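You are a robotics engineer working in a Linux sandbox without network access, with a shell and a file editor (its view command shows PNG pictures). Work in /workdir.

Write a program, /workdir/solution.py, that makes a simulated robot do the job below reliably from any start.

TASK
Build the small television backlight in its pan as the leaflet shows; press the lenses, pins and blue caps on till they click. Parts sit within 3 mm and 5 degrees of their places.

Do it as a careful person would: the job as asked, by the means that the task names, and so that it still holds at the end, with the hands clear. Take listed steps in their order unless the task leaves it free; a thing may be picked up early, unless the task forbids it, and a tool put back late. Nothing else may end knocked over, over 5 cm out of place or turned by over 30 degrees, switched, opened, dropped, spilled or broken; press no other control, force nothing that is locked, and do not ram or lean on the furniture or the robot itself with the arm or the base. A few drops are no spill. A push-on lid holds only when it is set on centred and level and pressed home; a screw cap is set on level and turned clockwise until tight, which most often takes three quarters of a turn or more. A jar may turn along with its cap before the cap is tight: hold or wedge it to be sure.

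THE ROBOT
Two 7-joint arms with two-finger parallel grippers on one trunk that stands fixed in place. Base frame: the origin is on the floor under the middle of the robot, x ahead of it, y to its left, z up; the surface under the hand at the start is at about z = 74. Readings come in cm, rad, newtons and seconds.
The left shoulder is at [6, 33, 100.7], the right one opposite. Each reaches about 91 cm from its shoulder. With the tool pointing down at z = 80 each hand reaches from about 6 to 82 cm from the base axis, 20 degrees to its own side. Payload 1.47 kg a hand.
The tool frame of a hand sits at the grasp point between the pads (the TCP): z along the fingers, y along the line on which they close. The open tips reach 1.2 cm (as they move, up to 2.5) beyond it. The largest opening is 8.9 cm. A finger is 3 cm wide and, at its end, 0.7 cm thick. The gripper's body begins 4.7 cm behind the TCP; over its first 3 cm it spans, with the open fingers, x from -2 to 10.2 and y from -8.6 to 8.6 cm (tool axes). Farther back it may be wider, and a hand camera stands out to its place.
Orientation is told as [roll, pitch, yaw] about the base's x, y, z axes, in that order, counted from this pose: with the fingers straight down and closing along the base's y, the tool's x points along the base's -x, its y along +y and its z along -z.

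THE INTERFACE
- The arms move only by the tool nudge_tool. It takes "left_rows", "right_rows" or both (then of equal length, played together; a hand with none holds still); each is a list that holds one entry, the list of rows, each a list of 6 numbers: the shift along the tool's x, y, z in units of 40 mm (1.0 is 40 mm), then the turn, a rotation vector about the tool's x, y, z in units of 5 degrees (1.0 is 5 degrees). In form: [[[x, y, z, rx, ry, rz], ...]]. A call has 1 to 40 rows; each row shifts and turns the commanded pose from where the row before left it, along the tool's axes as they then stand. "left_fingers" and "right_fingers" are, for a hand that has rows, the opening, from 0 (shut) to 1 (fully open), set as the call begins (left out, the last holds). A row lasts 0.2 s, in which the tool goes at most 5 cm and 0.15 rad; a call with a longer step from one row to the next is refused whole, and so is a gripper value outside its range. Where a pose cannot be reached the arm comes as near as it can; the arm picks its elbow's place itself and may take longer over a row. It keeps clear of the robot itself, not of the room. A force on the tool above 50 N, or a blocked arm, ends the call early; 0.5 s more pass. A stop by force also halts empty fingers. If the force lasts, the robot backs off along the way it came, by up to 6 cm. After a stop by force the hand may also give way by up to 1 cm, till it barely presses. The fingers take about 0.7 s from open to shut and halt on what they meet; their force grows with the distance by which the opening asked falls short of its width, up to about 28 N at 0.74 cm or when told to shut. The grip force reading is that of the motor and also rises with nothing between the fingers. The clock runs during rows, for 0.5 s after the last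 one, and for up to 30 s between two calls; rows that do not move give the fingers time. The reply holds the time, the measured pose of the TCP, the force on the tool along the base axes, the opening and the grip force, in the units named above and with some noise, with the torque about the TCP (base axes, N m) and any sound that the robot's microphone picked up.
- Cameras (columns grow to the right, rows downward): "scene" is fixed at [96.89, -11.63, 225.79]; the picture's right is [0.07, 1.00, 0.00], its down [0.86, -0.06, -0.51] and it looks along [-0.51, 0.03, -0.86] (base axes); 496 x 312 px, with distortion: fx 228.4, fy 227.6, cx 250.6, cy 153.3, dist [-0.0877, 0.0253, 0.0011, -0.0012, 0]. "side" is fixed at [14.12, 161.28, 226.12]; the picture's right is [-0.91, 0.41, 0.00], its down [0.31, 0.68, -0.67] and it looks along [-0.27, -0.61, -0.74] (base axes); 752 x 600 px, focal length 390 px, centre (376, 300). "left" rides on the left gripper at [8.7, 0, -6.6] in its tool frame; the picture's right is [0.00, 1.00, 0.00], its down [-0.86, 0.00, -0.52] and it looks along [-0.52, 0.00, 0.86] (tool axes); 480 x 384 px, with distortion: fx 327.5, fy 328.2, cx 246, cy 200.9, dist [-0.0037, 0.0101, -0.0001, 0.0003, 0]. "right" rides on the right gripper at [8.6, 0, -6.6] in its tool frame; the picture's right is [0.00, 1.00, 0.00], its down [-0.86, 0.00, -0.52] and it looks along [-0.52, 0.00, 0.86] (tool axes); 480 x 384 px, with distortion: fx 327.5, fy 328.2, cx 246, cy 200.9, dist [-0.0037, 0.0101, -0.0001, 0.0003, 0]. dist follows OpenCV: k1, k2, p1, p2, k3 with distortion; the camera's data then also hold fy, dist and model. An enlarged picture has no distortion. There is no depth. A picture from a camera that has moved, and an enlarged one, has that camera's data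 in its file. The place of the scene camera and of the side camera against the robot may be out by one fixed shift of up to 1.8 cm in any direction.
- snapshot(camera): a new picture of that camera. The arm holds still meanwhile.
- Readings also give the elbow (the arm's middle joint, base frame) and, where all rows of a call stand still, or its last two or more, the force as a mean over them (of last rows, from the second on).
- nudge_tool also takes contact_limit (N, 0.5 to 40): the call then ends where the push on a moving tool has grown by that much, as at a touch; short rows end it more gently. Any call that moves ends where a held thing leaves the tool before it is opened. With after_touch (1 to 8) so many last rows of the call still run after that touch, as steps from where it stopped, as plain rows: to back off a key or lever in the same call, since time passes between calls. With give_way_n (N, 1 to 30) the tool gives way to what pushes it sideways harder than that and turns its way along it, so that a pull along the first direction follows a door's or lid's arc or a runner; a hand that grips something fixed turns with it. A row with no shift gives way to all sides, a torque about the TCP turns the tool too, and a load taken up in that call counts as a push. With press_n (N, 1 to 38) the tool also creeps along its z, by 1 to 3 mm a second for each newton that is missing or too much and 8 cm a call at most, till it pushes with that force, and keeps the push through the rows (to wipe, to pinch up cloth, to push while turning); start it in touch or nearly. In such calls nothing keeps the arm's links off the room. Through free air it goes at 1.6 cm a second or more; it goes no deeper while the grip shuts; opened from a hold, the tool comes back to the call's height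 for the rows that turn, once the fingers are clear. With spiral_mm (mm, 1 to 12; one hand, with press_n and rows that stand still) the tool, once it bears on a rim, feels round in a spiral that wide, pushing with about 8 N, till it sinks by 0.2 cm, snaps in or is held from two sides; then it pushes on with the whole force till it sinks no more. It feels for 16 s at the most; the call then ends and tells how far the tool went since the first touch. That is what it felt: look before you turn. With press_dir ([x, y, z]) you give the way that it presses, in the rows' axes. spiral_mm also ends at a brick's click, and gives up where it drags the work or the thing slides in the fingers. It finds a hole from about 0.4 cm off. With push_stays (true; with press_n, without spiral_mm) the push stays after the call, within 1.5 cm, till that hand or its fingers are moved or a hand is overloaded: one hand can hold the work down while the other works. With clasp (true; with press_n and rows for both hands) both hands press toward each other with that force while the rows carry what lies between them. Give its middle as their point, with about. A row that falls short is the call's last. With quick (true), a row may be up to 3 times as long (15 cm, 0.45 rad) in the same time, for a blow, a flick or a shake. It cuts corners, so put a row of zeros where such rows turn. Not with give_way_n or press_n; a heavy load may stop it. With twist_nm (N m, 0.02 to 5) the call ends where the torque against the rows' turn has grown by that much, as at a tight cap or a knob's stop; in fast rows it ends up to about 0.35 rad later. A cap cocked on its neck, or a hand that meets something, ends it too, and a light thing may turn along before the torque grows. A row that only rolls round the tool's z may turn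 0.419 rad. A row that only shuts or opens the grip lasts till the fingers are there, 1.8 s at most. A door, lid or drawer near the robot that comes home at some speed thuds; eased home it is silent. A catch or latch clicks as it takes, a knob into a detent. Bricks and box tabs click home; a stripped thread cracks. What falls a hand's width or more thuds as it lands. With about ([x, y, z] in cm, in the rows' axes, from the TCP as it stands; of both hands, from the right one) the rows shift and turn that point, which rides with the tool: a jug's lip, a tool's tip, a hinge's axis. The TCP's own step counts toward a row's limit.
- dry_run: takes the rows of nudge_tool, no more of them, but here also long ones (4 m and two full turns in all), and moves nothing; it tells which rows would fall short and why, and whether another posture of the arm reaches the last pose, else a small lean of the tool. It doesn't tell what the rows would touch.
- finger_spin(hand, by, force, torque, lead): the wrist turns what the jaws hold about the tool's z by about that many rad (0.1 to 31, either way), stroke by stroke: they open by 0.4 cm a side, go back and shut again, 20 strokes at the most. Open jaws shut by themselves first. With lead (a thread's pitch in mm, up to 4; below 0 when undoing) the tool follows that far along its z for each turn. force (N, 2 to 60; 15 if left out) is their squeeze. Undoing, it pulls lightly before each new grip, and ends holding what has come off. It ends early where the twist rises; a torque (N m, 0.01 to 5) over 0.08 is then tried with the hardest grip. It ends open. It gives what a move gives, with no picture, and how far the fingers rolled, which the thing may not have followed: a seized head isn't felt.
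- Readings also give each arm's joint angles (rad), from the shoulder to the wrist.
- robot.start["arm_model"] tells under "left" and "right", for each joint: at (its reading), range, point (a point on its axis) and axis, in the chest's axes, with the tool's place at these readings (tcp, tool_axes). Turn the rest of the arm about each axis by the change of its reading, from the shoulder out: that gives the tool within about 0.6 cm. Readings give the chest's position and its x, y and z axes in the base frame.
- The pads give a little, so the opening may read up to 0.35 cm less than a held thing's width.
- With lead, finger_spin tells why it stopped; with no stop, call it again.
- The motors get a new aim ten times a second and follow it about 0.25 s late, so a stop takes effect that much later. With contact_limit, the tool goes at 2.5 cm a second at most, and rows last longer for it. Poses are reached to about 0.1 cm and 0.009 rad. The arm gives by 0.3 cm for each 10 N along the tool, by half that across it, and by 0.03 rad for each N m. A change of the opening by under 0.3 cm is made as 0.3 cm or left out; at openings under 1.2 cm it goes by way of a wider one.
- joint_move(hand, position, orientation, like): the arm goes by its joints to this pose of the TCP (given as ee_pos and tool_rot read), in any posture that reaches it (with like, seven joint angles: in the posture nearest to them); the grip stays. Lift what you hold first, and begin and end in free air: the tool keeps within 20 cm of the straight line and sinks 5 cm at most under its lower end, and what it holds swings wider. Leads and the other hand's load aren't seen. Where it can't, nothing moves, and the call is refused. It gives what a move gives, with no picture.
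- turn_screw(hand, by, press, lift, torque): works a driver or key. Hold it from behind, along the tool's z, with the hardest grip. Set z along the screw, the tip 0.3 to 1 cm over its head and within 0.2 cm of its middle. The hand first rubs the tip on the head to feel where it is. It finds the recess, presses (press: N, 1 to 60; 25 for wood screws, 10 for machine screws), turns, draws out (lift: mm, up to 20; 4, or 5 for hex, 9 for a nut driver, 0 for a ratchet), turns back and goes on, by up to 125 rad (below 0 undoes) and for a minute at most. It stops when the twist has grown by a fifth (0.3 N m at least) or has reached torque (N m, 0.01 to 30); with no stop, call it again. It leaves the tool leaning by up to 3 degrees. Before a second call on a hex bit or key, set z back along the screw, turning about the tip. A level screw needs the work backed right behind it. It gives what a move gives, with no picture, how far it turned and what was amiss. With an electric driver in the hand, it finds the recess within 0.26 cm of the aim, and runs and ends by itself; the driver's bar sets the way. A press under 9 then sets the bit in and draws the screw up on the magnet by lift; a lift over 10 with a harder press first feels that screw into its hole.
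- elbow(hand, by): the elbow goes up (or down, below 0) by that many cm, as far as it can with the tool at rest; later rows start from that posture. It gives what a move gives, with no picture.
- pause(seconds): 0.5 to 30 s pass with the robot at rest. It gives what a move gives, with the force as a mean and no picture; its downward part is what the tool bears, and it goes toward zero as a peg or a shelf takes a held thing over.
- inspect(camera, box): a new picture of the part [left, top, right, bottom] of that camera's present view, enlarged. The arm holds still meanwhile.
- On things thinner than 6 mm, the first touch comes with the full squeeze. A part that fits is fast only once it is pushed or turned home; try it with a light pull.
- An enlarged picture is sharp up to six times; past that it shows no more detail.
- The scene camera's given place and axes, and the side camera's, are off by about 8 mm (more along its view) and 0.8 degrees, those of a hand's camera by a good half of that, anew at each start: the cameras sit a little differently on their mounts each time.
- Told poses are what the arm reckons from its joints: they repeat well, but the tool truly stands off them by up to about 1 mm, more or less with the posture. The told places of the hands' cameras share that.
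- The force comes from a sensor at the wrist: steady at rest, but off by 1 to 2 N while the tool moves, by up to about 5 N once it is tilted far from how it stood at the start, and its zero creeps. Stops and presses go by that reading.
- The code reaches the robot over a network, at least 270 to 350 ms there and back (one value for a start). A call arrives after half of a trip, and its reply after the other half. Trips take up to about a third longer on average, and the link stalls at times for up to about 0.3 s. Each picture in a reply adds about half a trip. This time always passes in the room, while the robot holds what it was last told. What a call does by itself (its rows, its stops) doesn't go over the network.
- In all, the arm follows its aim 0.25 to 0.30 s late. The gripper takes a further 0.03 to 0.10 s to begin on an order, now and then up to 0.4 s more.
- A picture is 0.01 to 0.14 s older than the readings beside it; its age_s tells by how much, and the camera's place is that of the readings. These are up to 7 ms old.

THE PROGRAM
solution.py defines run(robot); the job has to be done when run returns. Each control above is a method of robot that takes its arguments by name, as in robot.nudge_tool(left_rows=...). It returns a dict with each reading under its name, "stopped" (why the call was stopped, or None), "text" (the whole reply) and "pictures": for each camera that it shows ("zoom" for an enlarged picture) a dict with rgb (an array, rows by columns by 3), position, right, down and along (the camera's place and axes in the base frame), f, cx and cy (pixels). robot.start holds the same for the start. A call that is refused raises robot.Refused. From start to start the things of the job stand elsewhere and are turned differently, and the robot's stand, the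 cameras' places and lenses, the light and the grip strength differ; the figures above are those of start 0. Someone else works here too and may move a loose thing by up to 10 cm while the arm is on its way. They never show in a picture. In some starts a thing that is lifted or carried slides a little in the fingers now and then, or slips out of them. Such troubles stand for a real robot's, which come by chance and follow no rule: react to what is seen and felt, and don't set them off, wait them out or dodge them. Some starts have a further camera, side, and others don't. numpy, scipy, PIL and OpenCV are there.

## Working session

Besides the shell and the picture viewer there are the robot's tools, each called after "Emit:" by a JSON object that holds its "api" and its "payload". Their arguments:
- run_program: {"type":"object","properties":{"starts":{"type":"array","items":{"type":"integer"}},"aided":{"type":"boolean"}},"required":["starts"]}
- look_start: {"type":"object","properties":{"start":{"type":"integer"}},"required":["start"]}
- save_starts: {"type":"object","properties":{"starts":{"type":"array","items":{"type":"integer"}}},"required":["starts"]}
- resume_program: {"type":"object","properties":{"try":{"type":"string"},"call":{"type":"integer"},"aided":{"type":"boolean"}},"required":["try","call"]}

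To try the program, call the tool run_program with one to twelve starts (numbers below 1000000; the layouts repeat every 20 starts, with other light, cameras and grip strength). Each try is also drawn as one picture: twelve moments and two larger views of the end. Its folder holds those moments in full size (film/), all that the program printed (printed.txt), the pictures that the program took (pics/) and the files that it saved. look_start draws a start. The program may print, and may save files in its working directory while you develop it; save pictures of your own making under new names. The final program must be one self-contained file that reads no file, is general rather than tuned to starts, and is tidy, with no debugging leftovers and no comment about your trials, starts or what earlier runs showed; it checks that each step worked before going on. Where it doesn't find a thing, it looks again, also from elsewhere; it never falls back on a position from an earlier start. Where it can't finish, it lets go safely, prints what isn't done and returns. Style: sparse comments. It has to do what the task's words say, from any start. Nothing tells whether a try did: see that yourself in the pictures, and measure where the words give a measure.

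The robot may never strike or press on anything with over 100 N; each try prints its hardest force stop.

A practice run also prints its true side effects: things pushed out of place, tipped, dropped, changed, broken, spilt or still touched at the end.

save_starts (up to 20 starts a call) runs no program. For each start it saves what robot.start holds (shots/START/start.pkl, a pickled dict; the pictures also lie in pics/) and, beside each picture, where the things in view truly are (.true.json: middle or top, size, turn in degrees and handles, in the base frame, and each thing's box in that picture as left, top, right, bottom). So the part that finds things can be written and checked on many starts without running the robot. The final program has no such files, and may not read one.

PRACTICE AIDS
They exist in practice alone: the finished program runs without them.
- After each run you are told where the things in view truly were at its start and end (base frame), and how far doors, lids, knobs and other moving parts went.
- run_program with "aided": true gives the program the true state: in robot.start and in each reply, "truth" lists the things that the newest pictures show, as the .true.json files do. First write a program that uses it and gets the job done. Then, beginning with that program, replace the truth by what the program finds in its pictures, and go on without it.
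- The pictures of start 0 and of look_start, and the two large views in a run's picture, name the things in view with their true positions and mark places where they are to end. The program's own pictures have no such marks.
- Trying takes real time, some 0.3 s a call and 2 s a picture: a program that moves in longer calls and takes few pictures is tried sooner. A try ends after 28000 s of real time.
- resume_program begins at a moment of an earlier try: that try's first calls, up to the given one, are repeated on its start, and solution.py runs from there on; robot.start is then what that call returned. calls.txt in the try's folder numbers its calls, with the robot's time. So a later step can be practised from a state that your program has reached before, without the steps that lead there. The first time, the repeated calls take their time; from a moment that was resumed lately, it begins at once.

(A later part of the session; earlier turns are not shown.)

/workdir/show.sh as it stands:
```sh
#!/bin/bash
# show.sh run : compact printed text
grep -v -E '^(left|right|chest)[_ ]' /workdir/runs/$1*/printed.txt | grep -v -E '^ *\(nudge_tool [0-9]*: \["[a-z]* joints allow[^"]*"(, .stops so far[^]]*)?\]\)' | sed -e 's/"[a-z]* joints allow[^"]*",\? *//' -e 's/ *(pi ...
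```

```bash
cd /workdir && cat src/44_job.py
```

```text
HOVER = 3.5
STEPS = (STRIP, LENS, REFLECTOR, PIN, DIFFUSER, FRAME, CAP)
TIME_LIMIT = 3000.0


class Job(Crew):
    def free_seats(self, kind):
        taken = [t.seat.p for t in self.bench.all(kind) if t.seat is not None]
        return [seat for seat in SEATS[kind][0] if all(norm(flat(seat.p - p)) > 1 for p in taken)]

    def plan(self, thing, seats, present=None, heights=None):
        return plan_pick(self.arms, heights or self.bench.heights(thing), thing, self.bench.pan.pose, seats, present)

    def install(self, kind):
        """Fits all the parts of a kind; returns whether they are in."""
        bench = self.bench
        for _ in range(8 + 5 * COUNTS[kind]):
            if not self.free_seats(kind) or max(arm.reply["time"] for arm in self.arms) > TIME_LIMIT:
                break
            if not bench.loose(kind) and not self.search(kind):
                break
            thing = min(bench.loose(kind), key=lambda t: t.tries - 0.5 * t.pose.p[2] + 0.002 * norm(t.pose.p - bench.pan.pose.p))
            if thing.cramped:
                self.attempt(self.make_room, thing)
            self.attempt(self.fit_part, thing)
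            self.checkpoint()  # DEV
        return not self.free_seats(kind)

    def attempt(self, step, thing):
        """Does a step with the thing; after a setback the hands are emptied and a lost part is looked for."""
        try:
            if thing in self.bench.things:
                step(thing)
        except (Setback, self.robot.Refused) as setback:
            print(f"{thing.kind.name}: {setback}")
            thing.tries += 1
            thing.cramped = isinstance(setback, Cramped)
            if isinstance(setback, Lost):
                self.bench.forget(setback.thing)
                self.search(setback.thing.kind, setback.thing.middle)
            elif self.busy and self.busy.load:
                self.attempt(self.put_back, self.busy.load)

    def fit_part(self, thing):
        """Takes the thing and fits it, or sets it down where it can be taken better."""
        kind, bench = thing.kind, self.bench
        arm = self.pick(thing, self.free_seats(kind))
        self.feel(arm)
        for again in range(4 * (arm.grasp.use != "turn")):
            choice = plan_seat(arm, bench.heights(thing), bench.pan.pose, kind, arm.hold, arm.width, self.free_seats(kind))
            if not choice:
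                break
            target = self.sight(arm, *choice[1:])
            if self.push_home(arm, target):
                return self.leave(arm, choice[1] @ lying(0, 0, 0, choice[2]))
            if again and kind in (LENS, CAP) and arm.at(arm.hold.p)[2] < target.p[2] + 0.45:
                return self.tamp(arm, target, choice[1])
            arm.rise(2.0, 0.5)
            self.feel(arm)
            if kind is FRAME:
                self.find_pan(arm)
        self.set_down(arm)

    def move_aside(self, thing, spared=()):
        arm = self.pick(thing, [])
        self.feel(arm)
        self.set_down(arm, spared)

    def make_room(self, thing):
        """Drags the thing out of its corner, or else moves away a loose part that is in the way."""
        bench, seats = self.bench, self.free_seats(thing.kind)
        thing.cramped = False
        if self.plan(thing, seats):
            return
        drag = (thing.kind is STRIP or thing.kind.round) and plan_drag(self.arms, bench, thing, seats)
        if not drag or drag[0] > 40:
            for other in self.neighbours(thing):
                if self.plan(thing, seats, heights=bench.heights(thing, other)) and self.plan(other, []):
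                    return self.move_aside(other, [thing])
        if drag:
            self.drag(thing, *drag[1:])

    def neighbours(self, thing):
        """The loose parts near the thing on which it doesn't rest, the nearest first."""
        bench, under = self.bench, thing.pose(thing.kind.underside)
        apart = lambda other: np.linalg.norm(other.pose(other.kind.underside) - thing.middle, axis=1).min()
        near = [t for kind in (STRIP, LENS, PIN, CAP, FRAME, REFLECTOR) for t in bench.loose(kind) if t is not thing and apart(t) < 8]
        rises = {t: Heights(bench.level, [t]).at(under) for t in near}
        bears = lambda t: np.mean((rises[t] > bench.table) & (np.abs(rises[t] - under[:, 2]) < 0.3)) > 0.02
        return sorted([t for t in near if not bears(t)], key=apart)

    def drag(self, thing, steps, arm, tool, width):
        print("   drag", thing.kind.name, arm.side, tool.p, attitude(tool.R), steps[-1](thing.middle), round(steps[-1].yaw))  # DEV
        self.travel(arm, tool.shifted(HOVER * UP), width)
        arm.lower(HOVER - 0.8, 0.5, 4.0) or arm.lower(1.4, 0.09, 2.0)
        arm.press(4.0, 4)
        arm.press(4.0, 1, [step @ arm.goal for step in steps])
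        arm.rise(HOVER, 0.7)
        thing.stops.append(thing.middle)
        thing.pose = steps[int(0.93 * len(steps))] @ thing.pose

    def clear_rim(self):
        """Moves the caps that the diffuser and the frame would put out of reach."""
        bench = self.bench
        while bench.missing(CAP) > 0 and self.search(CAP):
            pass
        for _ in range(3):
            for cap in bench.loose(CAP):
                later = Heights(bench.ground, [t for t in bench.things if t is not cap and t.kind not in (DIFFUSER, FRAME)] + self.covers())
                beyond = np.abs(bench.pan.pose.inv()(cap.middle)[:2]) - (11.3, 7.3)
                if beyond.max() < 2.5 or not self.plan(cap, [], heights=later):
                    self.attempt(self.move_aside, cap)

    def covers(self):
        return [Thing(kind, self.bench.pan.pose @ SEATS[kind][0][0]) for kind in (DIFFUSER, FRAME)]

    def examine(self, arm, thing, hover, width):
        """Looks at the thing on the way to the hover pose and from it."""
        kind, poses = thing.kind, [hover]
        if not thing.views and (kind.round or kind is STRIP):
            aside = unit(flat(hover.R[:, 1])) * np.sign(hover.R[:, 1] @ (arm.shoulder - hover.p))
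            back = 0.12 * max(attitude(hover.R)[1] - 20, 0) * unit(flat(hover.R[:, 0]))
            poses.insert(0, hover.shifted(5.5 * aside + 2 * UP - back))
        heights = self.bench.heights()
        for pose in poses:
            self.travel(arm, pose.shifted(max(0.0, 0.8 - arm.clearance(heights, pose, width, width)) * UP), width)
            thing.views = thing.views[-2:] + [arm.picture(thing.pose(kind.hull), 1.3)]
        found = remeasure(thing, self.bench.heights(thing), 0.1 * (self.bench.failures(kind, thing.middle) == 1))
        if found is None:
            raise Lost(thing, "it isn't where it was seen")
        thing.pose, thing.measured = found, True

    def approach(self, thing, seats):
        """Looks closely at the thing till it is clear how to take it; returns the arm and the grasp."""
        plan, thing.views = self.plan(thing, seats), []
        for _ in range(4):
            if plan:
                arm, tool, width = plan[1], thing.pose @ plan[2].pose, plan[2].wide
            else:
                arm, width = self.nearest(thing.middle), 4.0
                tool = by_corner(thing.middle + 2 * UP, aim(arm.bearing(thing.middle), 42), 42, width)
            self.examine(arm, thing, tool.shifted(HOVER * UP), width)
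            plan = self.plan(thing, seats, (arm, tool))
            if not plan:
                raise Cramped("there is no room for the fingers")
            step = tool.inv() @ thing.pose @ plan[2].pose
            if plan[1] is arm and norm(step.p) < 3.2 and norm(rotvec_of(step.R)) < 0.45:
                break
        print("   pick", thing.kind.name, plan[1].side, plan[2].use, round(plan[0], 1), (thing.pose @ plan[2].pose).p.round(1), attitude((thing.pose @ plan[2].pose).R).round())  # DEV
        return plan[1:]

    def pick(self, thing, seats):
        """Takes the thing; returns the arm that has it."""
        arm, grasp = self.approach(thing, seats)
        tool, tips = thing.pose @ grasp.pose, vec(0, 0, 2.5)
        thing.missed.append(tool)
        self.travel(arm, tool.shifted(HOVER * UP), grasp.wide)
        short = lambda: arm.at(tips)[2] - tool(tips)[2]
        touched = arm.lower(HOVER - 0.7, 0.5, 4.0)
        if not touched:
            arm.settle(tool.shifted(0.7 * UP), tips[None], 0.12)
            touched = arm.lower(short() + 0.15 * grasp.thin, 0.09, 2.0)
            if not touched and short() > 0.06:
                touched = arm.lower(short(), 0.06, 2.0)
            if grasp.thin and touched:
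                arm.play([arm.goal.shifted(0.25 * arm.down)])
            elif grasp.thin:
                arm.rise(0.15)
        if short() < grasp.give + 0.25:
            if touched:
                arm.grip(grasp.width - 0.1)
            arm.grip(0)
        print("      short %.2f %s width %.2f" % (short(), touched, arm.width), arm.force)  # DEV
        if abs(arm.width - grasp.width) > 0.45 + 0.5 * (grasp.use == "shift") * (arm.width > grasp.width) or arm.asked:
            arm.grip(max(grasp.wide, arm.width + 0.4))
            arm.rise(HOVER)
            if thing.pose.score < 0.62 and thing.kind.round and len(thing.missed) > 1:
                thing.measured = False
                raise Lost(thing, "the fingers don't find it")
            raise Setback("the fingers didn't close on it")
        arm.take(thing, grasp)
        if thing.kind is STRIP:
            self.draw_out(arm)
        arm.rise(2.0, 0.5)
        return arm

    def draw_out(self, arm):
        """Draws the gripped strip out from under whatever lies on it."""
        heights = self.bench.heights(arm.load)
        gap = lambda shift: arm.clearance(heights, arm.at.shifted(shift), arm.width, arm.width)
        for way in ways_out(heights, arm.load)[1]:
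            if min(gap(way / 2), gap(way)) > min(gap(0), 0) - 0.1:
                print("      draw out", way)  # DEV
                return arm.move(arm.goal.shifted(0.3 * UP), arm.goal.shifted(way + 0.3 * UP), step=0.4, contact_limit=10.0)

    def feel(self, arm, points=()):
        """Looks at how the load sits in the fingers; returns the view, which also shows the points."""
        arm.check_load()
        kind = arm.load.kind
        view = arm.picture(np.vstack([(arm.at @ arm.hold)(kind.hull), *points]), 0.9)
        arm.hold = measure_hold(view, kind, arm.hold)
        return view

    def sight(self, arm, seat, yaw):
        """Looks at the held part beside its seat; returns the pose in which it is to end."""
        kind, bench = arm.load.kind, self.bench
        for second in (False, True):
            target = bench.pan.pose @ seat @ lying(0, 0, 0, yaw)
            self.travel(arm, lookout(arm, bench.heights(arm.load), target))
            close = self.feel(arm, [target(kind.hull)])
            view = arm.picture() if kind.round or kind is STRIP else close
            for v in (view, close):
                shroud(v, kind, arm.at @ arm.hold)
            pan = measure_pan([view], bench, 0.0 if kind is FRAME else 1.0)
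            print("      pan %.2f" % pan.score, pan.p - bench.pan.pose.p, round(pan.yaw - bench.pan.pose.yaw, 2), round(angle(pan.axis, UP), 2))  # DEV
            near = norm(pan.p - bench.pan.pose.p) < 0.4
            if pan.score > (0.4 if second else 0.6 if near else 0.7):
                bench.move_pan(pan)
                break
            if not second:
                self.find_pan(arm)
        target = measure_seat(close, bench, kind, bench.pan.pose @ seat) @ lying(0, 0, 0, yaw)
        bench.move_pan(lying(*bench.pan.pose.p[:2], bench.table, bench.pan.pose.yaw))
        now = arm.goal.R @ arm.hold.R
        return Pose(target.p, upright(now[:, 2]).T @ now if kind.round else rot_z(target.yaw))

    def find_pan(self, arm):
        bench = self.bench
        built = Kind(PAN.name, landmarks(bench), [PAN.hull], RIM)
        views = []
        for distance, aside in ((28, 0), (34, 7)):
            self.cross(arm, arm.facing(bench.pan.pose.p + aside * EY, 0, 28, distance, -8))
            views.append(arm.picture())
            if arm.load:
                shroud(views[-1], arm.load.kind, arm.at @ arm.hold)
        others = [t.pose.p for t in bench.things if t.kind in (BOARD, REST, BLOCK)]
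        for pose in find_large(views, built, bench.table, others):
            print("      pan found %.2f" % pose.score, pose.p - bench.pan.pose.p, pose.yaw)  # DEV
            if pose.score > 0.62 and norm(pose.p - bench.pan.pose.p) < 12:
                bench.move_pan(lying(*pose.p[:2], bench.table, bench.pan.pose.yaw + wrap(pose.yaw - bench.pan.pose.yaw, 180)))

    def push_home(self, arm, target):
        """Lowers the held part onto its seat; returns whether it got there."""
        kind = arm.load.kind
        entry, drop = SEATS[kind][1:3]
        above = target.shifted((entry + 0.3) * UP) @ arm.hold.inv()
        arm.move(above.shifted((1.9 if kind is STRIP else 1.0) * UP), above, step=1.0)
        arm.settle(above, arm.hold(kind.hull), 0.06 if kind.round else 0.09)
        arm.check_load()
        print("      aim", attitude(above.R).round(), arm.at(arm.hold.p) - above(arm.hold.p), np.degrees(rotvec_of(arm.at.R @ above.R.T)))  # DEV
        height = lambda: arm.at(arm.hold.p)[2] - target.p[2]
        arm.clicked = False
        if kind.round:
            arm.lower(height() + 0.2, 0.1, 3.0)
            print("      down", round(height(), 2))  # DEV
            for astray in (height() > {LENS: 0.45, PIN: 0.38, CAP: 0.75}[kind], True):
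                if not arm.clicked:
                    if astray:
                        arm.circle(0.22)
                        print("      circled", round(height(), 2))  # DEV
                    arm.click()
                    print("      press", arm.clicked, arm.at(arm.hold.p) - target.p)  # DEV
            return arm.clicked
        if kind is not REFLECTOR:
            arm.lower(0.85, 0.04, 5.0, 0.1)
            print("      sway", round(height(), 2), arm.force)  # DEV
        arm.lower(height() + 0.2, 0.12, 4.0)
        print("      down", round(height(), 2), arm.force)  # DEV
        if kind is STRIP and height() > drop + 0.2:
            arm.circle(0.22)
            arm.lower(height() + 0.2, 0.12, 4.0)
            print("      circled", round(height(), 2), arm.force)  # DEV
        return height() < drop + 0.2

    def tamp(self, arm, target, seat):
        """Lets go of a part that is on its seat, and presses it home from above with the shut fingertips."""
        thing = arm.load
        arm.release(SEATS[thing.kind][3])
        arm.rise(HOVER, 0.7)
        thing.pose = target
        az, tilt, _ = attitude(arm.goal.R)
        tool = by_corner(target.p + rot_z(az) @ vec(-0.15, 0, thing.kind.hull[:, 2].max()), aim(az, max(tilt, 8)), 8, 0.0)
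        arm.move(tool.shifted(2.0 * UP), step=1.0, width=0)
        arm.move(tool.shifted(0.9 * UP), step=0.5)
        arm.settle(tool.shifted(0.9 * UP), vec(0, 0, 2.5)[None], 0.1)
        arm.lower(1.2, 0.1, 3.0)
        arm.click()
        print("      tamp", arm.clicked, arm.at.p - tool.p)  # DEV
        arm.rise(HOVER, 0.7)
        if not arm.clicked:
            raise Setback("it doesn't click")
        thing.seat = seat

    def leave(self, arm, seat):
        """Lets the part go and checks that it sits in its seat."""
        thing, kind, bench = arm.load, arm.load.kind, self.bench
        arm.release(SEATS[kind][3])
        arm.rise(HOVER)
        thing.pose = bench.pan.pose @ seat
        if not kind.round:
            if kind is not STRIP:
                self.cross(arm, arm.facing(thing.pose.p, 0, 28, 26, -3))
            view = arm.picture(thing.pose(kind.hull), 3.5)
            found = fit([view], kind.shape, thing.pose, (0.3, 0.3, 0.1, 1, 1, 1.5), (0.8, 0.4, 0.2, 0.1))
            shroud(view, kind, found)
            pan = measure_pan([view], bench)
            pan = pan if pan.score > 0.6 and kind in (STRIP, REFLECTOR) else bench.pan.pose
            misses = (pan.inv() @ found)(kind.hull[::2]) - seat(kind.hull[::2])
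            print("      seated %.2f pan %.2f" % (found.score, getattr(pan, "score", 0)), misses.round(2).tolist())  # DEV
            if found.score < 0.4:
                raise Lost(thing, "it isn't in its place")
            if np.abs(misses[:, :2]).max() > 0.45:
                thing.pose = found
                raise Setback("it doesn't sit right")
            if kind in (DIFFUSER, FRAME):
                bench.move_pan(lying(*found.p[:2], bench.table, found.yaw - seat.yaw))
        thing.seat = seat

    def set_down(self, arm, spared=()):
        bench = self.bench
        tool = plan_rest(arm, self.nearest(bench.pan.pose.p), bench, [*spared, *self.covers()])
        print("   set down", tool.p, attitude(tool.R), angle((tool @ arm.hold).axis, UP))  # DEV
        self.travel(arm, tool.shifted(2.0 * UP))
        arm.load.missed = []
        self.let_go(arm, 2.0)

    def put_back(self, thing):
        arm = self.busy
        back = self.cross(arm, arm.origin.shifted(2.0 * UP), margin=3.0)
        self.let_go(arm, 2.0 if back else arm.at.p[2] - self.bench.table)

    def let_go(self, arm, depth):
        """Lowers the load till it rests, and leaves it there."""
        arm.lower(depth - 0.5, 0.4, 4.0) or arm.lower(1.0, 0.06, 1.5)
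        arm.load.pose = fallen(arm.load.kind, arm.at @ arm.hold)
        arm.release(1.0)
        arm.rise(HOVER, 0.7)

    def build(self):
        """Does the steps in their order; returns the kinds that are not all in."""
        self.survey()
        for k, kind in enumerate(STEPS):
            if kind is DIFFUSER:
                self.clear_rim()
            if not self.bench.all(PAN) or not self.install(kind):
                return STEPS[k:]
        return ()


def run(robot):
    job = Job(robot)
    undone = job.build()
    job.park()
    print("Not done: " + ", ".join(kind.name for kind in undone) if undone else "The backlight is built.")
```

```bash
cd /workdir && cat dev/t_feat.py; echo ------; cat dev/t_score.py; echo ------; cat dev/t_round.py; echo -----; cat dev/t_search.py; echo -----; cat dev/st.py; cat dev/ed.py
```

```text
from t_round import *
import t_round
def explain(view, things, about):
    thickness = max(2, round(0.24 * view.f[0] / norm(about - view.pose.p)))
    for thing in things:
        rows = thing.kind.shape.edges(thing.pose.inv()(view.pose.p))
        if thing.kind is PAN: rows=np.vstack([rows,loop(oblong(10,6),FLOOR),loop(oblong(11.27,7.27),0),*[ring(u,v,SOCKET,.58) for u,v in SOCKETS]])
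        rows = moved(rows, thing.pose)
        rows = rows[np.linalg.norm(rows[:, :3] - about, axis=1) < 7]
        ends = [view.project(rows[:, :3] + s * rows[:, 3:6]) for s in (-0.17, 0.17)]
        cv2.polylines(view.hidden, np.round(np.clip(np.stack(ends, 1),-9e3,9e3)).astype(np.int32), False, 1, thickness)
def feats(views,kind,f):
    out=[]
    for v in views:
        sh=exposed(kind,f.R).shape; rel=v.pose.inv()@f; t=Trace(v,rel,sh,.12)
        rows=sh.edges(rel.inv().p); c=v.project(f(kind.middle)); d=v.project(f(rows[:,:3]))-c
        if t.count:
            h=t.nearest(np.zeros(t.count),max(.9,.035*t.scale))[1]; dd=t.uv-c
            out.append((h,np.arctan2(dd[:,1],dd[:,0]),np.arctan2(t.normal[:,1],t.normal[:,0]),t.total,t.rows[:,6]))
        else: out.append((np.zeros(0),np.zeros(0),np.zeros(0),t.total,np.zeros(0)))
    return out
def one(s):
    V=load(s['run']); kind=LENS
    b=Bench(74.0); b.things=[Thing(KINDS[n],Pose(*p)) for n,p in s['others']]; heights=b.heights()
    pose=Pose(*s['p0']); views=[V[k] for k in s['ks']]; middle=pose(kind.middle)
    for v in views:
        v.hidden|=heights.shade(v,middle[2]+.45); explain(v,b.things,middle)
    views=views[::-1]
    res=[]
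    for shift in np.vstack([np.zeros(3), ring(0,0,0,.9,n=4)[:,:3]]):
        point=middle+shift; base=bearing_height(heights,kind,pose.shifted(shift)); uv=views[0].project(point); fits=[]
        for rot in stances(kind):
            p=resting(kind,rot,point,base); p=resting(kind,rot,views[0].at_height(uv,p(kind.middle)[2]),base); lean=.5 if abs(rot[2,2])>.99 else 8.
            fits.append(fit(views[:2],kind.shape,p,(.2,.2,.1,lean,lean,10),(.45,.2),120))
        fits=sorted(fits[1:-1],key=lambda f:-f.score*f.seen**.5)[:6]+[fits[0],fits[-1]]
        for f in fits:
            f=fit(views,kind.shape,f,(.1,.1,.1,3,3,5),(.2,.1),120)
            e=f(kind.middle)-s['t'][0]; a=angle(f.axis,UP)
            res.append(dict(pose=(f.p,f.R),good=s['pos'] and abs(a-s['t'][1])<14 and norm(e)<.45,near=s['pos'] and norm(e)<.45,lean=a,score=f.score,seen=f.seen,ov=overlap(views,kind,f),pale=pale(views,f(kind.middle)),F=feats(views,kind,f),sink=heights.gap(f(kind.solid[::5]))))
    return s,res
if __name__=='__main__':
    S=cases('02*','lens')
    inside=lambda s:any(n in('pan','reflector') and (np.abs(Pose(*p).inv()(Pose(*s['p0']).p)[:2])<(11.5,7.5)).all() for n,p in s['others'])
    S=[s for s in S if (s['pos'] and (inside(s) or 20<s['t'][1]<170)) or not s['pos'] and (s['run']>'027' or inside(s))]
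    S=[s for s in S if s['pos']]+[s for s in S if not s['pos']][::2]
    print(len(S),sum(s['pos'] for s in S))
    with mp.Pool(2) as p: R=p.map(one,S,1)
    pickle.dump(R,open('/tmp/feat.pkl','wb'))
------
import pickle,numpy as np
R=pickle.load(open('/tmp/feat.pkl','rb'))
def base(r): return np.sqrt(r['score']*(max(r['ov'],r['score']) if r['pale'] else r['ov']))
def sup(r,k=.7): return sum(f[0].sum() for f in r['F'])/max(sum(len(f[0]) for f in r['F']),k*sum(f[3] for f in r['F']),1)
def sect(r,col=1,n=8,prior=.25,w=2,low=4,per=2*np.pi):
    h=np.concatenate([f[0] for f in r['F']]); a=np.concatenate([f[col] for f in r['F']])
    b=(a%per/per*n).astype(int)%n
    m=(np.bincount(b,h,n)+prior*w)/(np.bincount(b,minlength=n)+w)
    return np.sort(m)[:low].mean()
def sectv(r,n=8,prior=.25,w=2,low=8,col=1,per=2*np.pi):
    out=[]
    for f in r['F']:
        b=(f[col]%per/per*n).astype(int)%n
        out.append(np.sort((np.bincount(b,f[0],n)+prior*w)/(np.bincount(b,minlength=n)+w))[:low].mean())
    return np.array(out)
def comb(e,r): return np.sqrt(e*(max(r['ov'],e) if r['pale'] else r['ov']))
S={'base':base,'sup':lambda r:comb(sup(r),r),'suponly':sup,'sect':lambda r:comb(sect(r),r),'ori':lambda r:comb(sect(r,2,6,per=np.pi,low=3),r),'orionly':lambda r:sect(r,2,6,per=np.pi,low=3),
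 'orimean':lambda r:comb(sect(r,2,6,per=np.pi,low=6),r),'sectv':lambda r:comb(sectv(r).mean(),r),'oriv':lambda r:comb(sectv(r,6,low=4,col=2,per=np.pi).mean(),r),
 'both':lambda r:comb(np.sqrt(sup(r)*sect(r,2,6,per=np.pi,low=3)),r),'both+ov':lambda r:(sup(r)*sect(r,2,6,per=np.pi,low=3)*(r['ov']+.3)/1.3)**(1/3)}
import sys
for n,f in S.items():
    ok,bad,neg=[],[],[]
    for s,res in R:
        b=max(res,key=f); (neg if not s['pos'] else ok if b['good'] else bad).append((round(float(f(b)),2),s['run'][-2:],s['ks'][0],round(b['lean']),s['t'][1],any(r['good'] for r in res),bool(b['near'])))
    print(n,'ok',len(ok),[o[0] for o in sorted(ok)[:9]],'\n   bad',[o[0] for o in sorted(bad)[::-1]],'neg',[o[0] for o in sorted(neg)[::-1][:8]])
    if n in sys.argv: print(sorted(ok)[:8],sorted(bad)[::-1],sorted(neg)[::-1][:6],sep='\n')
------
# t_round.py kind [pattern]: offline remeasure of positives and negatives
from lensdata import *
import time, multiprocessing as mp
G=remeasure.__globals__
KINDS={k.name:k for k in list(COUNTS)+[BLOCK]}
def cases(pattern,kind):
    out,seen=[],{}
    for d in sorted(glob.glob('/workdir/runs/'+pattern)):
        try: M=pickle.load(open(d+'/measured.pkl','rb'))
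        except Exception: continue
        for name,ks,p0,found,t,others in M:
            if name!=kind or not t: continue
            mid=Pose(*p0)(KINDS[kind].middle); dist=norm(np.array(t[0])-mid)
            taken=any(n==kind and norm(Pose(*p)(KINDS[kind].middle)-t[0])<.6 for n,p in others)
            pos=dist<2.6 and not taken
            key=(d,tuple(np.round(t[0] if pos else mid,0)),round(t[1],-1),len(ks))
            stand=kind=='lens' and t[1]==0 and 75.7<t[0][2]<75.9 and pos
            if stand: key=(d[-3:-1],'stand')
            if key in seen: continue
            seen[key]=1; out.append(dict(run=d.split('/')[-1],ks=ks,p0=p0,t=t,others=others,pos=pos,dist=dist))
    return out
def one(s):
    V=load(s['run']); G['print']=lambda *a,**k:None
    b=Bench(74.0); b.things=[Thing(KINDS[n],Pose(*p)) for n,p in s['others']]
    th=Thing(KINDS[kind],Pose(*s['p0'])); th.views=[V[k] for k in s['ks']]; t0=time.time()
    G['LAST']=None
    f=remeasure(th,b.heights(),9.0)
    e=f(th.kind.middle)-s['t'][0]; a=round(angle(f.axis,UP))
    da=abs(a-s['t'][1]); da=min(da,abs(180-a-s['t'][1])) if kind=='cap' else da
    tag='neg' if not s['pos'] else 'BAD' if (da>14 or norm(e)>.45) else 'ok'
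    return tag,f.score,'%s %s %s d%.1f z%.1f t%d -> %d %s %.2f %.0fs'%(tag,s['run'][:3]+s['run'][-2:],s['ks'],s['dist'],s['t'][0][2],s['t'][1],a,e.round(1),f.score,time.time()-t0)
if __name__=='__main__':
    kind=sys.argv[1]; S=cases(sys.argv[2] if len(sys.argv)>2 else '02*',kind)
    with mp.Pool(2) as p: R=p.map(one,S,1)
    ok=np.array([r[1] for r in R if r[0]=='ok']); lo=np.percentile(ok,12)
    for r in sorted(R,key=lambda r:(r[0],-r[1])):
        if r[0]=='BAD' or r[0]=='ok' and r[1]<=lo or r[0]=='neg' and r[1]>.42: print(r[2])
    for t in ('ok','BAD','neg'): print(t,sum(r[0]==t for r in R),np.percentile([r[1] for r in R if r[0]==t] or [0],(0,10,50,90,100)).round(2))
-----
# offline nearby search for lost round parts
from t_round import *
from st import job_at
import re,gzip
def searches(pattern,kind):
    out=[]
    for d in sorted(glob.glob('/workdir/runs/'+pattern)):
        try: M=pickle.load(open(d+'/measured.pkl','rb'))
        except Exception: continue
        L=open(d+'/printed.txt').read().split('\n')
        for i,l in enumerate(L):
            if l.startswith(kind+': it slipped'):
                j=next((j for j in range(i,len(L)) if 'search '+kind in L[j]),None)
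                c=j and next((int(x.split()[2]) for x in L[j:] if x.startswith('## checkpoint')),None)
                if not c: continue
                ks=[int(re.search(r'pic (\d+)',x).group(1)) for x in L[i:j] if '(pic ' in x][:3]
                s=pickle.load(gzip.open(d+f'/state_{c}.pkl')); V=load(d.split('/')[-1])
                about=np.mean([V[k].at_height(V[k].c,74) for k in ks],0)+vec(1,0,4)
                last=max(n for n,t in enumerate(s['things']) if t[0]==kind) if '[]' not in L[j] else None
                known=[Pose(*t[1]).p for n,t in enumerate(s['things']) if t[0]==kind and n!=last]
                cand=[m[4] for m in M if m[0]==kind and m[4] and m[1][0]>ks[0] and all(norm(flat(np.array(m[4][0])-p))>1.2 for p in known)
                      and not any(n==kind and norm(flat(p[0]-m[4][0]))<.6 for n,p in m[5]) and norm(flat(np.array(m[4][0])-about))<13]
                if d.endswith('027_start63') and ks[0]==99: cand=[([68.8,13.2,74.8],30,0)]
                if cand: out.append(dict(run=d.split('/')[-1],ks=ks,c=c,last=last,about=about,t=cand[0]))
    return out
def one(s):
    G['print']=lambda *a,**k:None
    J=job_at(s['run'],s['c']); b=J.bench; V=load(s['run']); K=KINDS[kind]
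    if s['last'] is not None: b.things.pop(s['last'])
    views=[V[k] for k in s['ks']]; t0=time.time()
    F=sorted(b.candidates(views,K,s['about']) if hasattr(b,'candidates') else b.find_round(views,K,True,s['about'])+b.find_round(views,K,False,s['about']),key=lambda p:-p.score)
    F=distinct(F,.9)
    e=[norm(flat(p(K.middle)-s['t'][0])) for p in F]; r=next((i for i,x in enumerate(e) if x<1.2),-1)
    return r,'%s %s z%.1f t%d d%.0f rank %d err %.1f | %s %.0fs'%(s['run'][:3]+s['run'][-2:],s['ks'][0],s['t'][0][2],s['t'][1],norm(flat(s['about']-s['t'][0])),r,e[r] if r>=0 else 9,' '.join('%.2f%s'%(p.score,'*'*(i==r)) for i,p in enumerate(F[:6])),time.time()-t0)
if __name__=='__main__':
    kind=sys.argv[1]; S=searches(sys.argv[2] if len(sys.argv)>2 else '02[57]*',kind)
    with mp.Pool(2) as p: R=p.map(one,S,1)
    for r in R: print(r[1])
    print(len(R),[sum(r[0]==k for r in R) for k in (0,1,2,3,-1)])
-----
from shapefit import *
import gzip,glob,time
class R: pass
def job_at(run,n=None):
    d=glob.glob(f'/workdir/runs/{run}*')[0]
    f=d+f'/state_{n}.pkl' if n else max(glob.glob(d+'/state_*.pkl'),key=lambda f:int(f.split('_')[-1][:-4]))
    s=pickle.load(gzip.open(f)); r=R(); r.start=s['start']; J=Job(r); b=J.bench
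    K={k.name:k for k in list(COUNTS)+[BLOCK]}
    b.table,b.bare,b.covered,g=s['maps']; b.level[:]=b.table; b.ground=np.where(g>b.table+.2,g,b.table).astype(np.float32)
    for name,pose,seat,tries,missed in s['things']:
        t=Thing(K[name],Pose(*pose)); t.seat=seat and Pose(*seat); b.things.append(t)
    return J
def desc(t,P):
    if not P: return 'NONE'
    c,arm,gr=P; at=attitude((t.pose@gr.pose).R)
    return f'{arm.side[0]} {c:.1f} {gr.use} az{at[0]:.0f} t{at[1]:.0f} r{at[2]:.0f} w{gr.wide:.1f}'
def sub(f,a,b):
    import glob
    f=glob.glob('/workdir/src/%s*.py'%f)[0] if f[0].isdigit() else '/workdir/'+f
    s=open(f).read(); assert s.count(a)==1,(f,s.count(a),a); open(f,'w').write(s.replace(a,b))
def cut(f,a,b,new):
    """replaces from a up to (not including) b; b None = end of file"""
    import glob
    f=glob.glob('/workdir/src/%s*.py'%f)[0] if f[0].isdigit() else '/workdir/'+f
    s=open(f).read(); assert s.count(a)==1,(f,s.count(a),a); i=s.index(a); j=len(s) if b is None else s.index(b,i+1); open(f,'w').write(s[:i]+new+s[j:])
```

```bash
cd /workdir && cat dev/x_drag.py; cat short.sh; cat dev/t_pan.py
```

```text
def run(robot):
    robot = Proxy(robot)
    job = Job(robot); JOB.append(job)
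    job.survey()
    b = job.bench; pan = b.pan.pose
    lens = min(b.loose(LENS), key=lambda t: t.pose.p[1])
    arm = job.pick(lens, [lying(0, 0, BED)])
    job.feel(arm)
    spot = min([pan((3.2, v, FLOOR)) for v in (-2.6, 2.6)], key=lambda p: p[0])
    az, tilt, _ = attitude(arm.goal.R)
    rot = aim(pan.yaw + 90 if abs(wrap(pan.yaw + 90)) < 90 else pan.yaw - 90, tilt)
    tool = Pose(spot - rot @ arm.hold.p, rot)
    job.travel(arm, tool.shifted(2 * UP))
    job.let_go(arm, 2.0)
    ahead = unit(flat(rot[:, 0])); along = np.cross(UP, ahead)

    def where():
        job.cross(arm, arm.facing(pan.p, 0, 31, 22))
        arm.picture()
        t = true_near(LENS, pan.p)
        return np.array(t[0]), t[1]

    p, lean = where()
    for mode, slope, over, pre in [("x", 25, .2, .08)] * 2 + [("x", 15, .2, .08)] * 2 + [("x", 8, .2, .08)] * 2 + [("x", 8, .2, 0.0)] * 2 + [("y", 15, .2, .08)] * 2 + [("pad", 5, -.4, .08)] * 2 + [("x", 15, -.4, .04)] * 2 + [("edge", 0, 0, 0)] * 2:
        sign = -1 if (p - spot) @ along > 0 else 1
        way = along * sign
        lens.pose = Pose(p - 0.4 * UP)
        edge, width = p + 0.4 * UP - 0.72 * way, 0.0
        if mode == "x":
            tool = by_corner(edge - over * way - max(over, 0) * np.tan(np.radians(slope)) * UP, aim(heading(way), slope), 1, 0.0)
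        elif mode == "edge":
            tool = by_corner(edge - 0.25 * way - 0.13 * UP, aim(heading(-way), 3), 1, 0.0)
        else:
            rot = max([aim(heading(ahead), 0, r) for r in (-slope, slope)], key=lambda r: -r[:, 2] @ -way)
            y = np.sign(rot[:, 1] @ way)
            width = 2.4 if mode == "pad" else 0.0
            low = vec(0, y * 1.2, tip_at(width)) if mode == "pad" else vec(0, -y * 0.76, tip_at(0))
            tool = Pose(edge - over * way - max(over, 0) * np.tan(np.radians(slope)) * UP - rot @ low, rot)
        if not np.isfinite(arm.strain(*stack([tool]))[0]):
            print("DRAG unreachable", mode); continue
        job.travel(arm, tool.shifted(HOVER * UP), width)
        t1 = arm.lower(HOVER - 0.6, 0.5, 4.0)
        arm.settle(tool.shifted(0.6 * UP), vec(0, 0, 2.5)[None], 0.08)
        t2 = t1 or arm.lower(0.6 + 0.3 * (mode != "edge"), 0.06, 1.5)
        z0, fa = arm.at.p - tool.p, arm.force
        arm.play([arm.goal.shifted(pre * arm.down)]); f0 = arm.force; a = arm.at.p
        ok = arm.move(arm.goal.shifted(1.0 * way), step=0.12, contact_limit=12.0); f1 = arm.force; d = arm.at.p - a
        arm.rise(HOVER, 0.7)
        q, lean = where()
        print("DRAG", mode, slope, over, pre, "way", sign, t1, t2, z0, fa[2], f0, f1, ok, "tool", d, "lens", q - p, lean)
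        p = q
    job.cross(arm, arm.facing(pan.p, 0, 31, 26))
    print("pan moved", measure_pan([arm.picture()], b).p - pan.p)
    print(" " * 2600)
#!/bin/bash
W=${W:-150} ./show.sh $1 | grep -v -E '^ *(aim|sway|down|pan |seat |press|level)|hold firm|^ *$|heard: snap|^#[0-9]* pan|untangle' | sed -e 's/array(//g; s/np.float64//g; s/## checkpoint/##/'
from st import *
lean=int(sys.argv[1]); step=float(sys.argv[2]); drag=len(sys.argv)>3
J=job_at('025_start88',286); B=J.bench; pan=B.pan.pose
B.things=[t for t in B.things if t.kind is not LENS]
for s in SEATS[LENS][0]:
    t=Thing(LENS,pan@s); t.seat=s; B.things.append(t)
H=B.heights(); rng=np.random.default_rng(0); t0=time.time(); n=ok=0
for v in np.arange(-5.1,5.11,10.2/round(10.2/step)):
    row=''
    for u in np.arange(-9.1,0.1,step):
        rot=rot_z(rng.uniform(0,360))@rot_y(lean); P=resting(LENS,rot,pan((u,v,0)),B.table+FLOOR); pts=P(LENS.solid[::5]*vec(.95,.95,1))
        if (H.at(pts)>np.maximum(pts[:,2],B.table+FLOOR)+.06).any(): row+=' .'; continue
        t=Thing(LENS,P); p=J.plan(t,[],heights=H); n+=1
        if not p and drag:
            B.things.append(t); d=plan_drag(J.arms,B,t,[]); B.things.remove(t); row+=' d' if d and d[0]<40 else ' ?' if d else ' X'; ok+=bool(d and d[0]<40); continue
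        ok+=bool(p); row+=' %d'%min(9,p[0]/2) if p else ' X'
    print(row,flush=True)
print(lean,ok,n,time.time()-t0, pan.p, pan.yaw)
```

```bash
cd /workdir/dev && ls /tmp/feat.pkl && python3 t_score.py orionly ori | cut -c1-900; cat lensdata.py | head -30
```

```text
/tmp/feat.pkl
base ok 31 [0.51, 0.53, 0.53, 0.54, 0.6, 0.63, 0.63, 0.63, 0.64] 
   bad [0.98, 0.71, 0.61, 0.57, 0.53, 0.52, 0.47, 0.47] neg [0.75, 0.74, 0.66, 0.63, 0.63, 0.56, 0.55, 0.51]
sup ok 31 [0.47, 0.48, 0.52, 0.53, 0.54, 0.6, 0.63, 0.63, 0.64] 
   bad [0.57, 0.53, 0.5, 0.47, 0.47, 0.46, 0.21, 0.04] neg [0.75, 0.66, 0.64, 0.56, 0.55, 0.5, 0.5, 0.47]
suponly ok 31 [0.38, 0.46, 0.48, 0.49, 0.52, 0.53, 0.56, 0.58, 0.59] 
   bad [0.57, 0.53, 0.5, 0.47, 0.47, 0.3, 0.21, 0.03] neg [0.78, 0.75, 0.66, 0.63, 0.59, 0.55, 0.5, 0.47]
sect ok 30 [0.39, 0.44, 0.44, 0.46, 0.48, 0.51, 0.54, 0.55, 0.56] 
   bad [0.72, 0.67, 0.43, 0.33, 0.31, 0.31, 0.28, 0.25, 0.25] neg [0.49, 0.48, 0.41, 0.39, 0.36, 0.35, 0.35, 0.34]
ori ok 31 [0.44, 0.45, 0.46, 0.47, 0.51, 0.53, 0.55, 0.56, 0.58] 
   bad [0.67, 0.48, 0.45, 0.41, 0.36, 0.34, 0.25, 0.25] neg [0.49, 0.43, 0.39, 0.39, 0.38, 0.37, 0.31, 0.31]
[(0.44, '88', 75, 92, 90, True, True), (0.45, '21', 77, 143, 144, True, True), (0.46, '83', 141, 1, 0, True, True), (0.47, '89', 162, 160, 160, True, True), (0.51, '73', 66, 170, 170, True, True), (0.53, '25', 77, 2, 0, True, True), (0.55, '90', 67, 180, 180, True, True), (0.56, '89', 156, 91, 90, True, True)]
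[(0.67, '88', 83, 2, 180, True, True), (0.48, '83', 108, 17, 0, True, True), (0.45, '65', 82, 95, 77, True, True), (0.41, '88', 85, 94, 180, False, True), (0.36, '65', 94, 91, 77, True, True), (0.34, '88', 92, 60, 90, False, True), (0.25, '82', 67, 87, 180, False, False), (0.25, '71', 63, 123, 0, True, False)]
[(0.49, '89', 172, 118, 0, False, False), (0.43, '65', 103, 124, 0, False, False), (0.39, '63', 131, 73, 0, False, False), (0.39, '21', 73, 86, 0, False, False), (0.38, '71', 97, 83, 0, False, False), (0.37, '71', 80, 59, 0, False, False)]
orionly ok 32 [0.36, 0.43, 0.43, 0.45, 0.47, 0.51, 0.53, 0.54, 0.54] 
   bad [0.48, 0.45, 0.36, 0.28, 0.25, 0.25, 0.24] neg [0.33, 0.33, 0.31, 0.3, 0.27, 0.27, 0.26, 0.25]
[(0.36, '83', 141, 2, 0, True, True), (0.43, '73', 66, 170, 170, True, True), (0.43, '88', 75, 92, 90, True, True), (0.45, '21', 77, 143, 144, True, True), (0.47, '89', 162, 160, 160, True, True), (0.51, '21', 77, 143, 144, True, True), (0.53, '25', 77, 2, 0, True, True), (0.54, '26', 60, 39, 38, True, True)]
[(0.48, '83', 108, 17, 0, True, True), (0.45, '65', 82, 95, 77, True, True), (0.36, '65', 94, 91, 77, True, True), (0.28, '88', 92, 60, 90, False, True), (0.25, '82', 67, 87, 180, False, False), (0.25, '71', 63, 123, 0, True, False), (0.24, '88', 85, 94, 180, False, True)]
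[(0.33, '89', 172, 93, 0, False, False), (0.33, '63', 131, 85, 0, False, False), (0.31, '71', 97, 83, 0, False, False), (0.3, '21', 73, 86, 0, False, False), (0.27, '89', 178, 104, 160, False, False), (0.27, '63', 124, 90, 0, False, False)]
orimean ok 31 [0.5, 0.51, 0.51, 0.54, 0.56, 0.58, 0.6, 0.62, 0.63] 
   bad [0.7, 0.57, 0.52, 0.5, 0.47, 0.41, 0.36, 0.32] neg [0.62, 0.53, 0.5, 0.49, 0.47, 0.45, 0.43, 0.42]
sectv ok 31 [0.46, 0.47, 0.48, 0.48, 0.51, 0.53, 0.56, 0.57, 0.59] 
   bad [0.64, 0.5, 0.48, 0.45, 0.41, 0.38, 0.33, 0.27] neg [0.58, 0.56, 0.54, 0.54, 0.49, 0.45, 0.44, 0.44]
oriv ok 32 [0.41, 0.43, 0.44, 0.46, 0.47, 0.5, 0.54, 0.57, 0.57] 
   bad [0.49, 0.44, 0.44, 0.35, 0.34, 0.25, 0.25] neg [0.51, 0.42, 0.41, 0.41, 0.39, 0.37, 0.36, 0.33]
both ok 31 [0.46, 0.49, 0.49, 0.51, 0.51, 0.53, 0.54, 0.57, 0.6] 
   bad [0.68, 0.51, 0.51, 0.44, 0.41, 0.35, 0.18, 0.07] neg [0.54, 0.43, 0.41, 0.41, 0.41, 0.38, 0.34, 0.33]
both+ov ok 32 [0.45, 0.45, 0.48, 0.51, 0.51, 0.53, 0.55, 0.55, 0.59] 
   bad [0.49, 0.49, 0.4, 0.38, 0.37, 0.19, 0.11] neg [0.53, 0.43, 0.43, 0.42, 0.42, 0.38, 0.32, 0.3]
from rv import *
def samples(pattern,kind='lens'):
    out=[]
    for d in sorted(glob.glob('/workdir/runs/'+pattern)):
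        try: M=pickle.load(open(d+'/measured.pkl','rb'))
        except Exception: continue
        V=load(d.split('/')[-1])
        for name,ks,p0,found,t,others in M:
            if name==kind and t and norm(np.array(t[0])-p0[0])<1.6: out.append(dict(run=d.split('/')[-1],V=V,ks=ks,p0=Pose(*p0),found=found and Pose(*found),t=t,others=others))
    return out
def crop(v,p,r=1.6,size=200):
    uv=v.project(np.array(p,float)); s=v.f[0]/norm(np.array(p)-v.pose.p)*r
    M=np.array([[2*s/size,0,uv[0]-s],[0,2*s/size,uv[1]-s]])
    return cv2.warpAffine(v.rgb,M,(size,size),flags=cv2.WARP_INVERSE_MAP|cv2.INTER_CUBIC)
if __name__=='__main__':
    S=samples('024*'); ims=[]
    for sel in ([s for s in S if s['t'][1]==180],[s for s in S if s['t'][1]==0 and s['t'][0][2]<75.3][:5],[s for s in S if s['t'][1]==0 and s['t'][0][2]>75.3][::6]):
        for s in sel:
            for k in s['ks'][-2:]:
                im=crop(s['V'][k],s['t'][0]); cv2.putText(im,'%s %d t%d'%(s['run'][-2:],k,s['t'][1]),(2,14),0,.5,(255,0,0),1); ims.append(im)
    save('/workdir/out/m.png',ims,6); print(len(S),len(ims))
```

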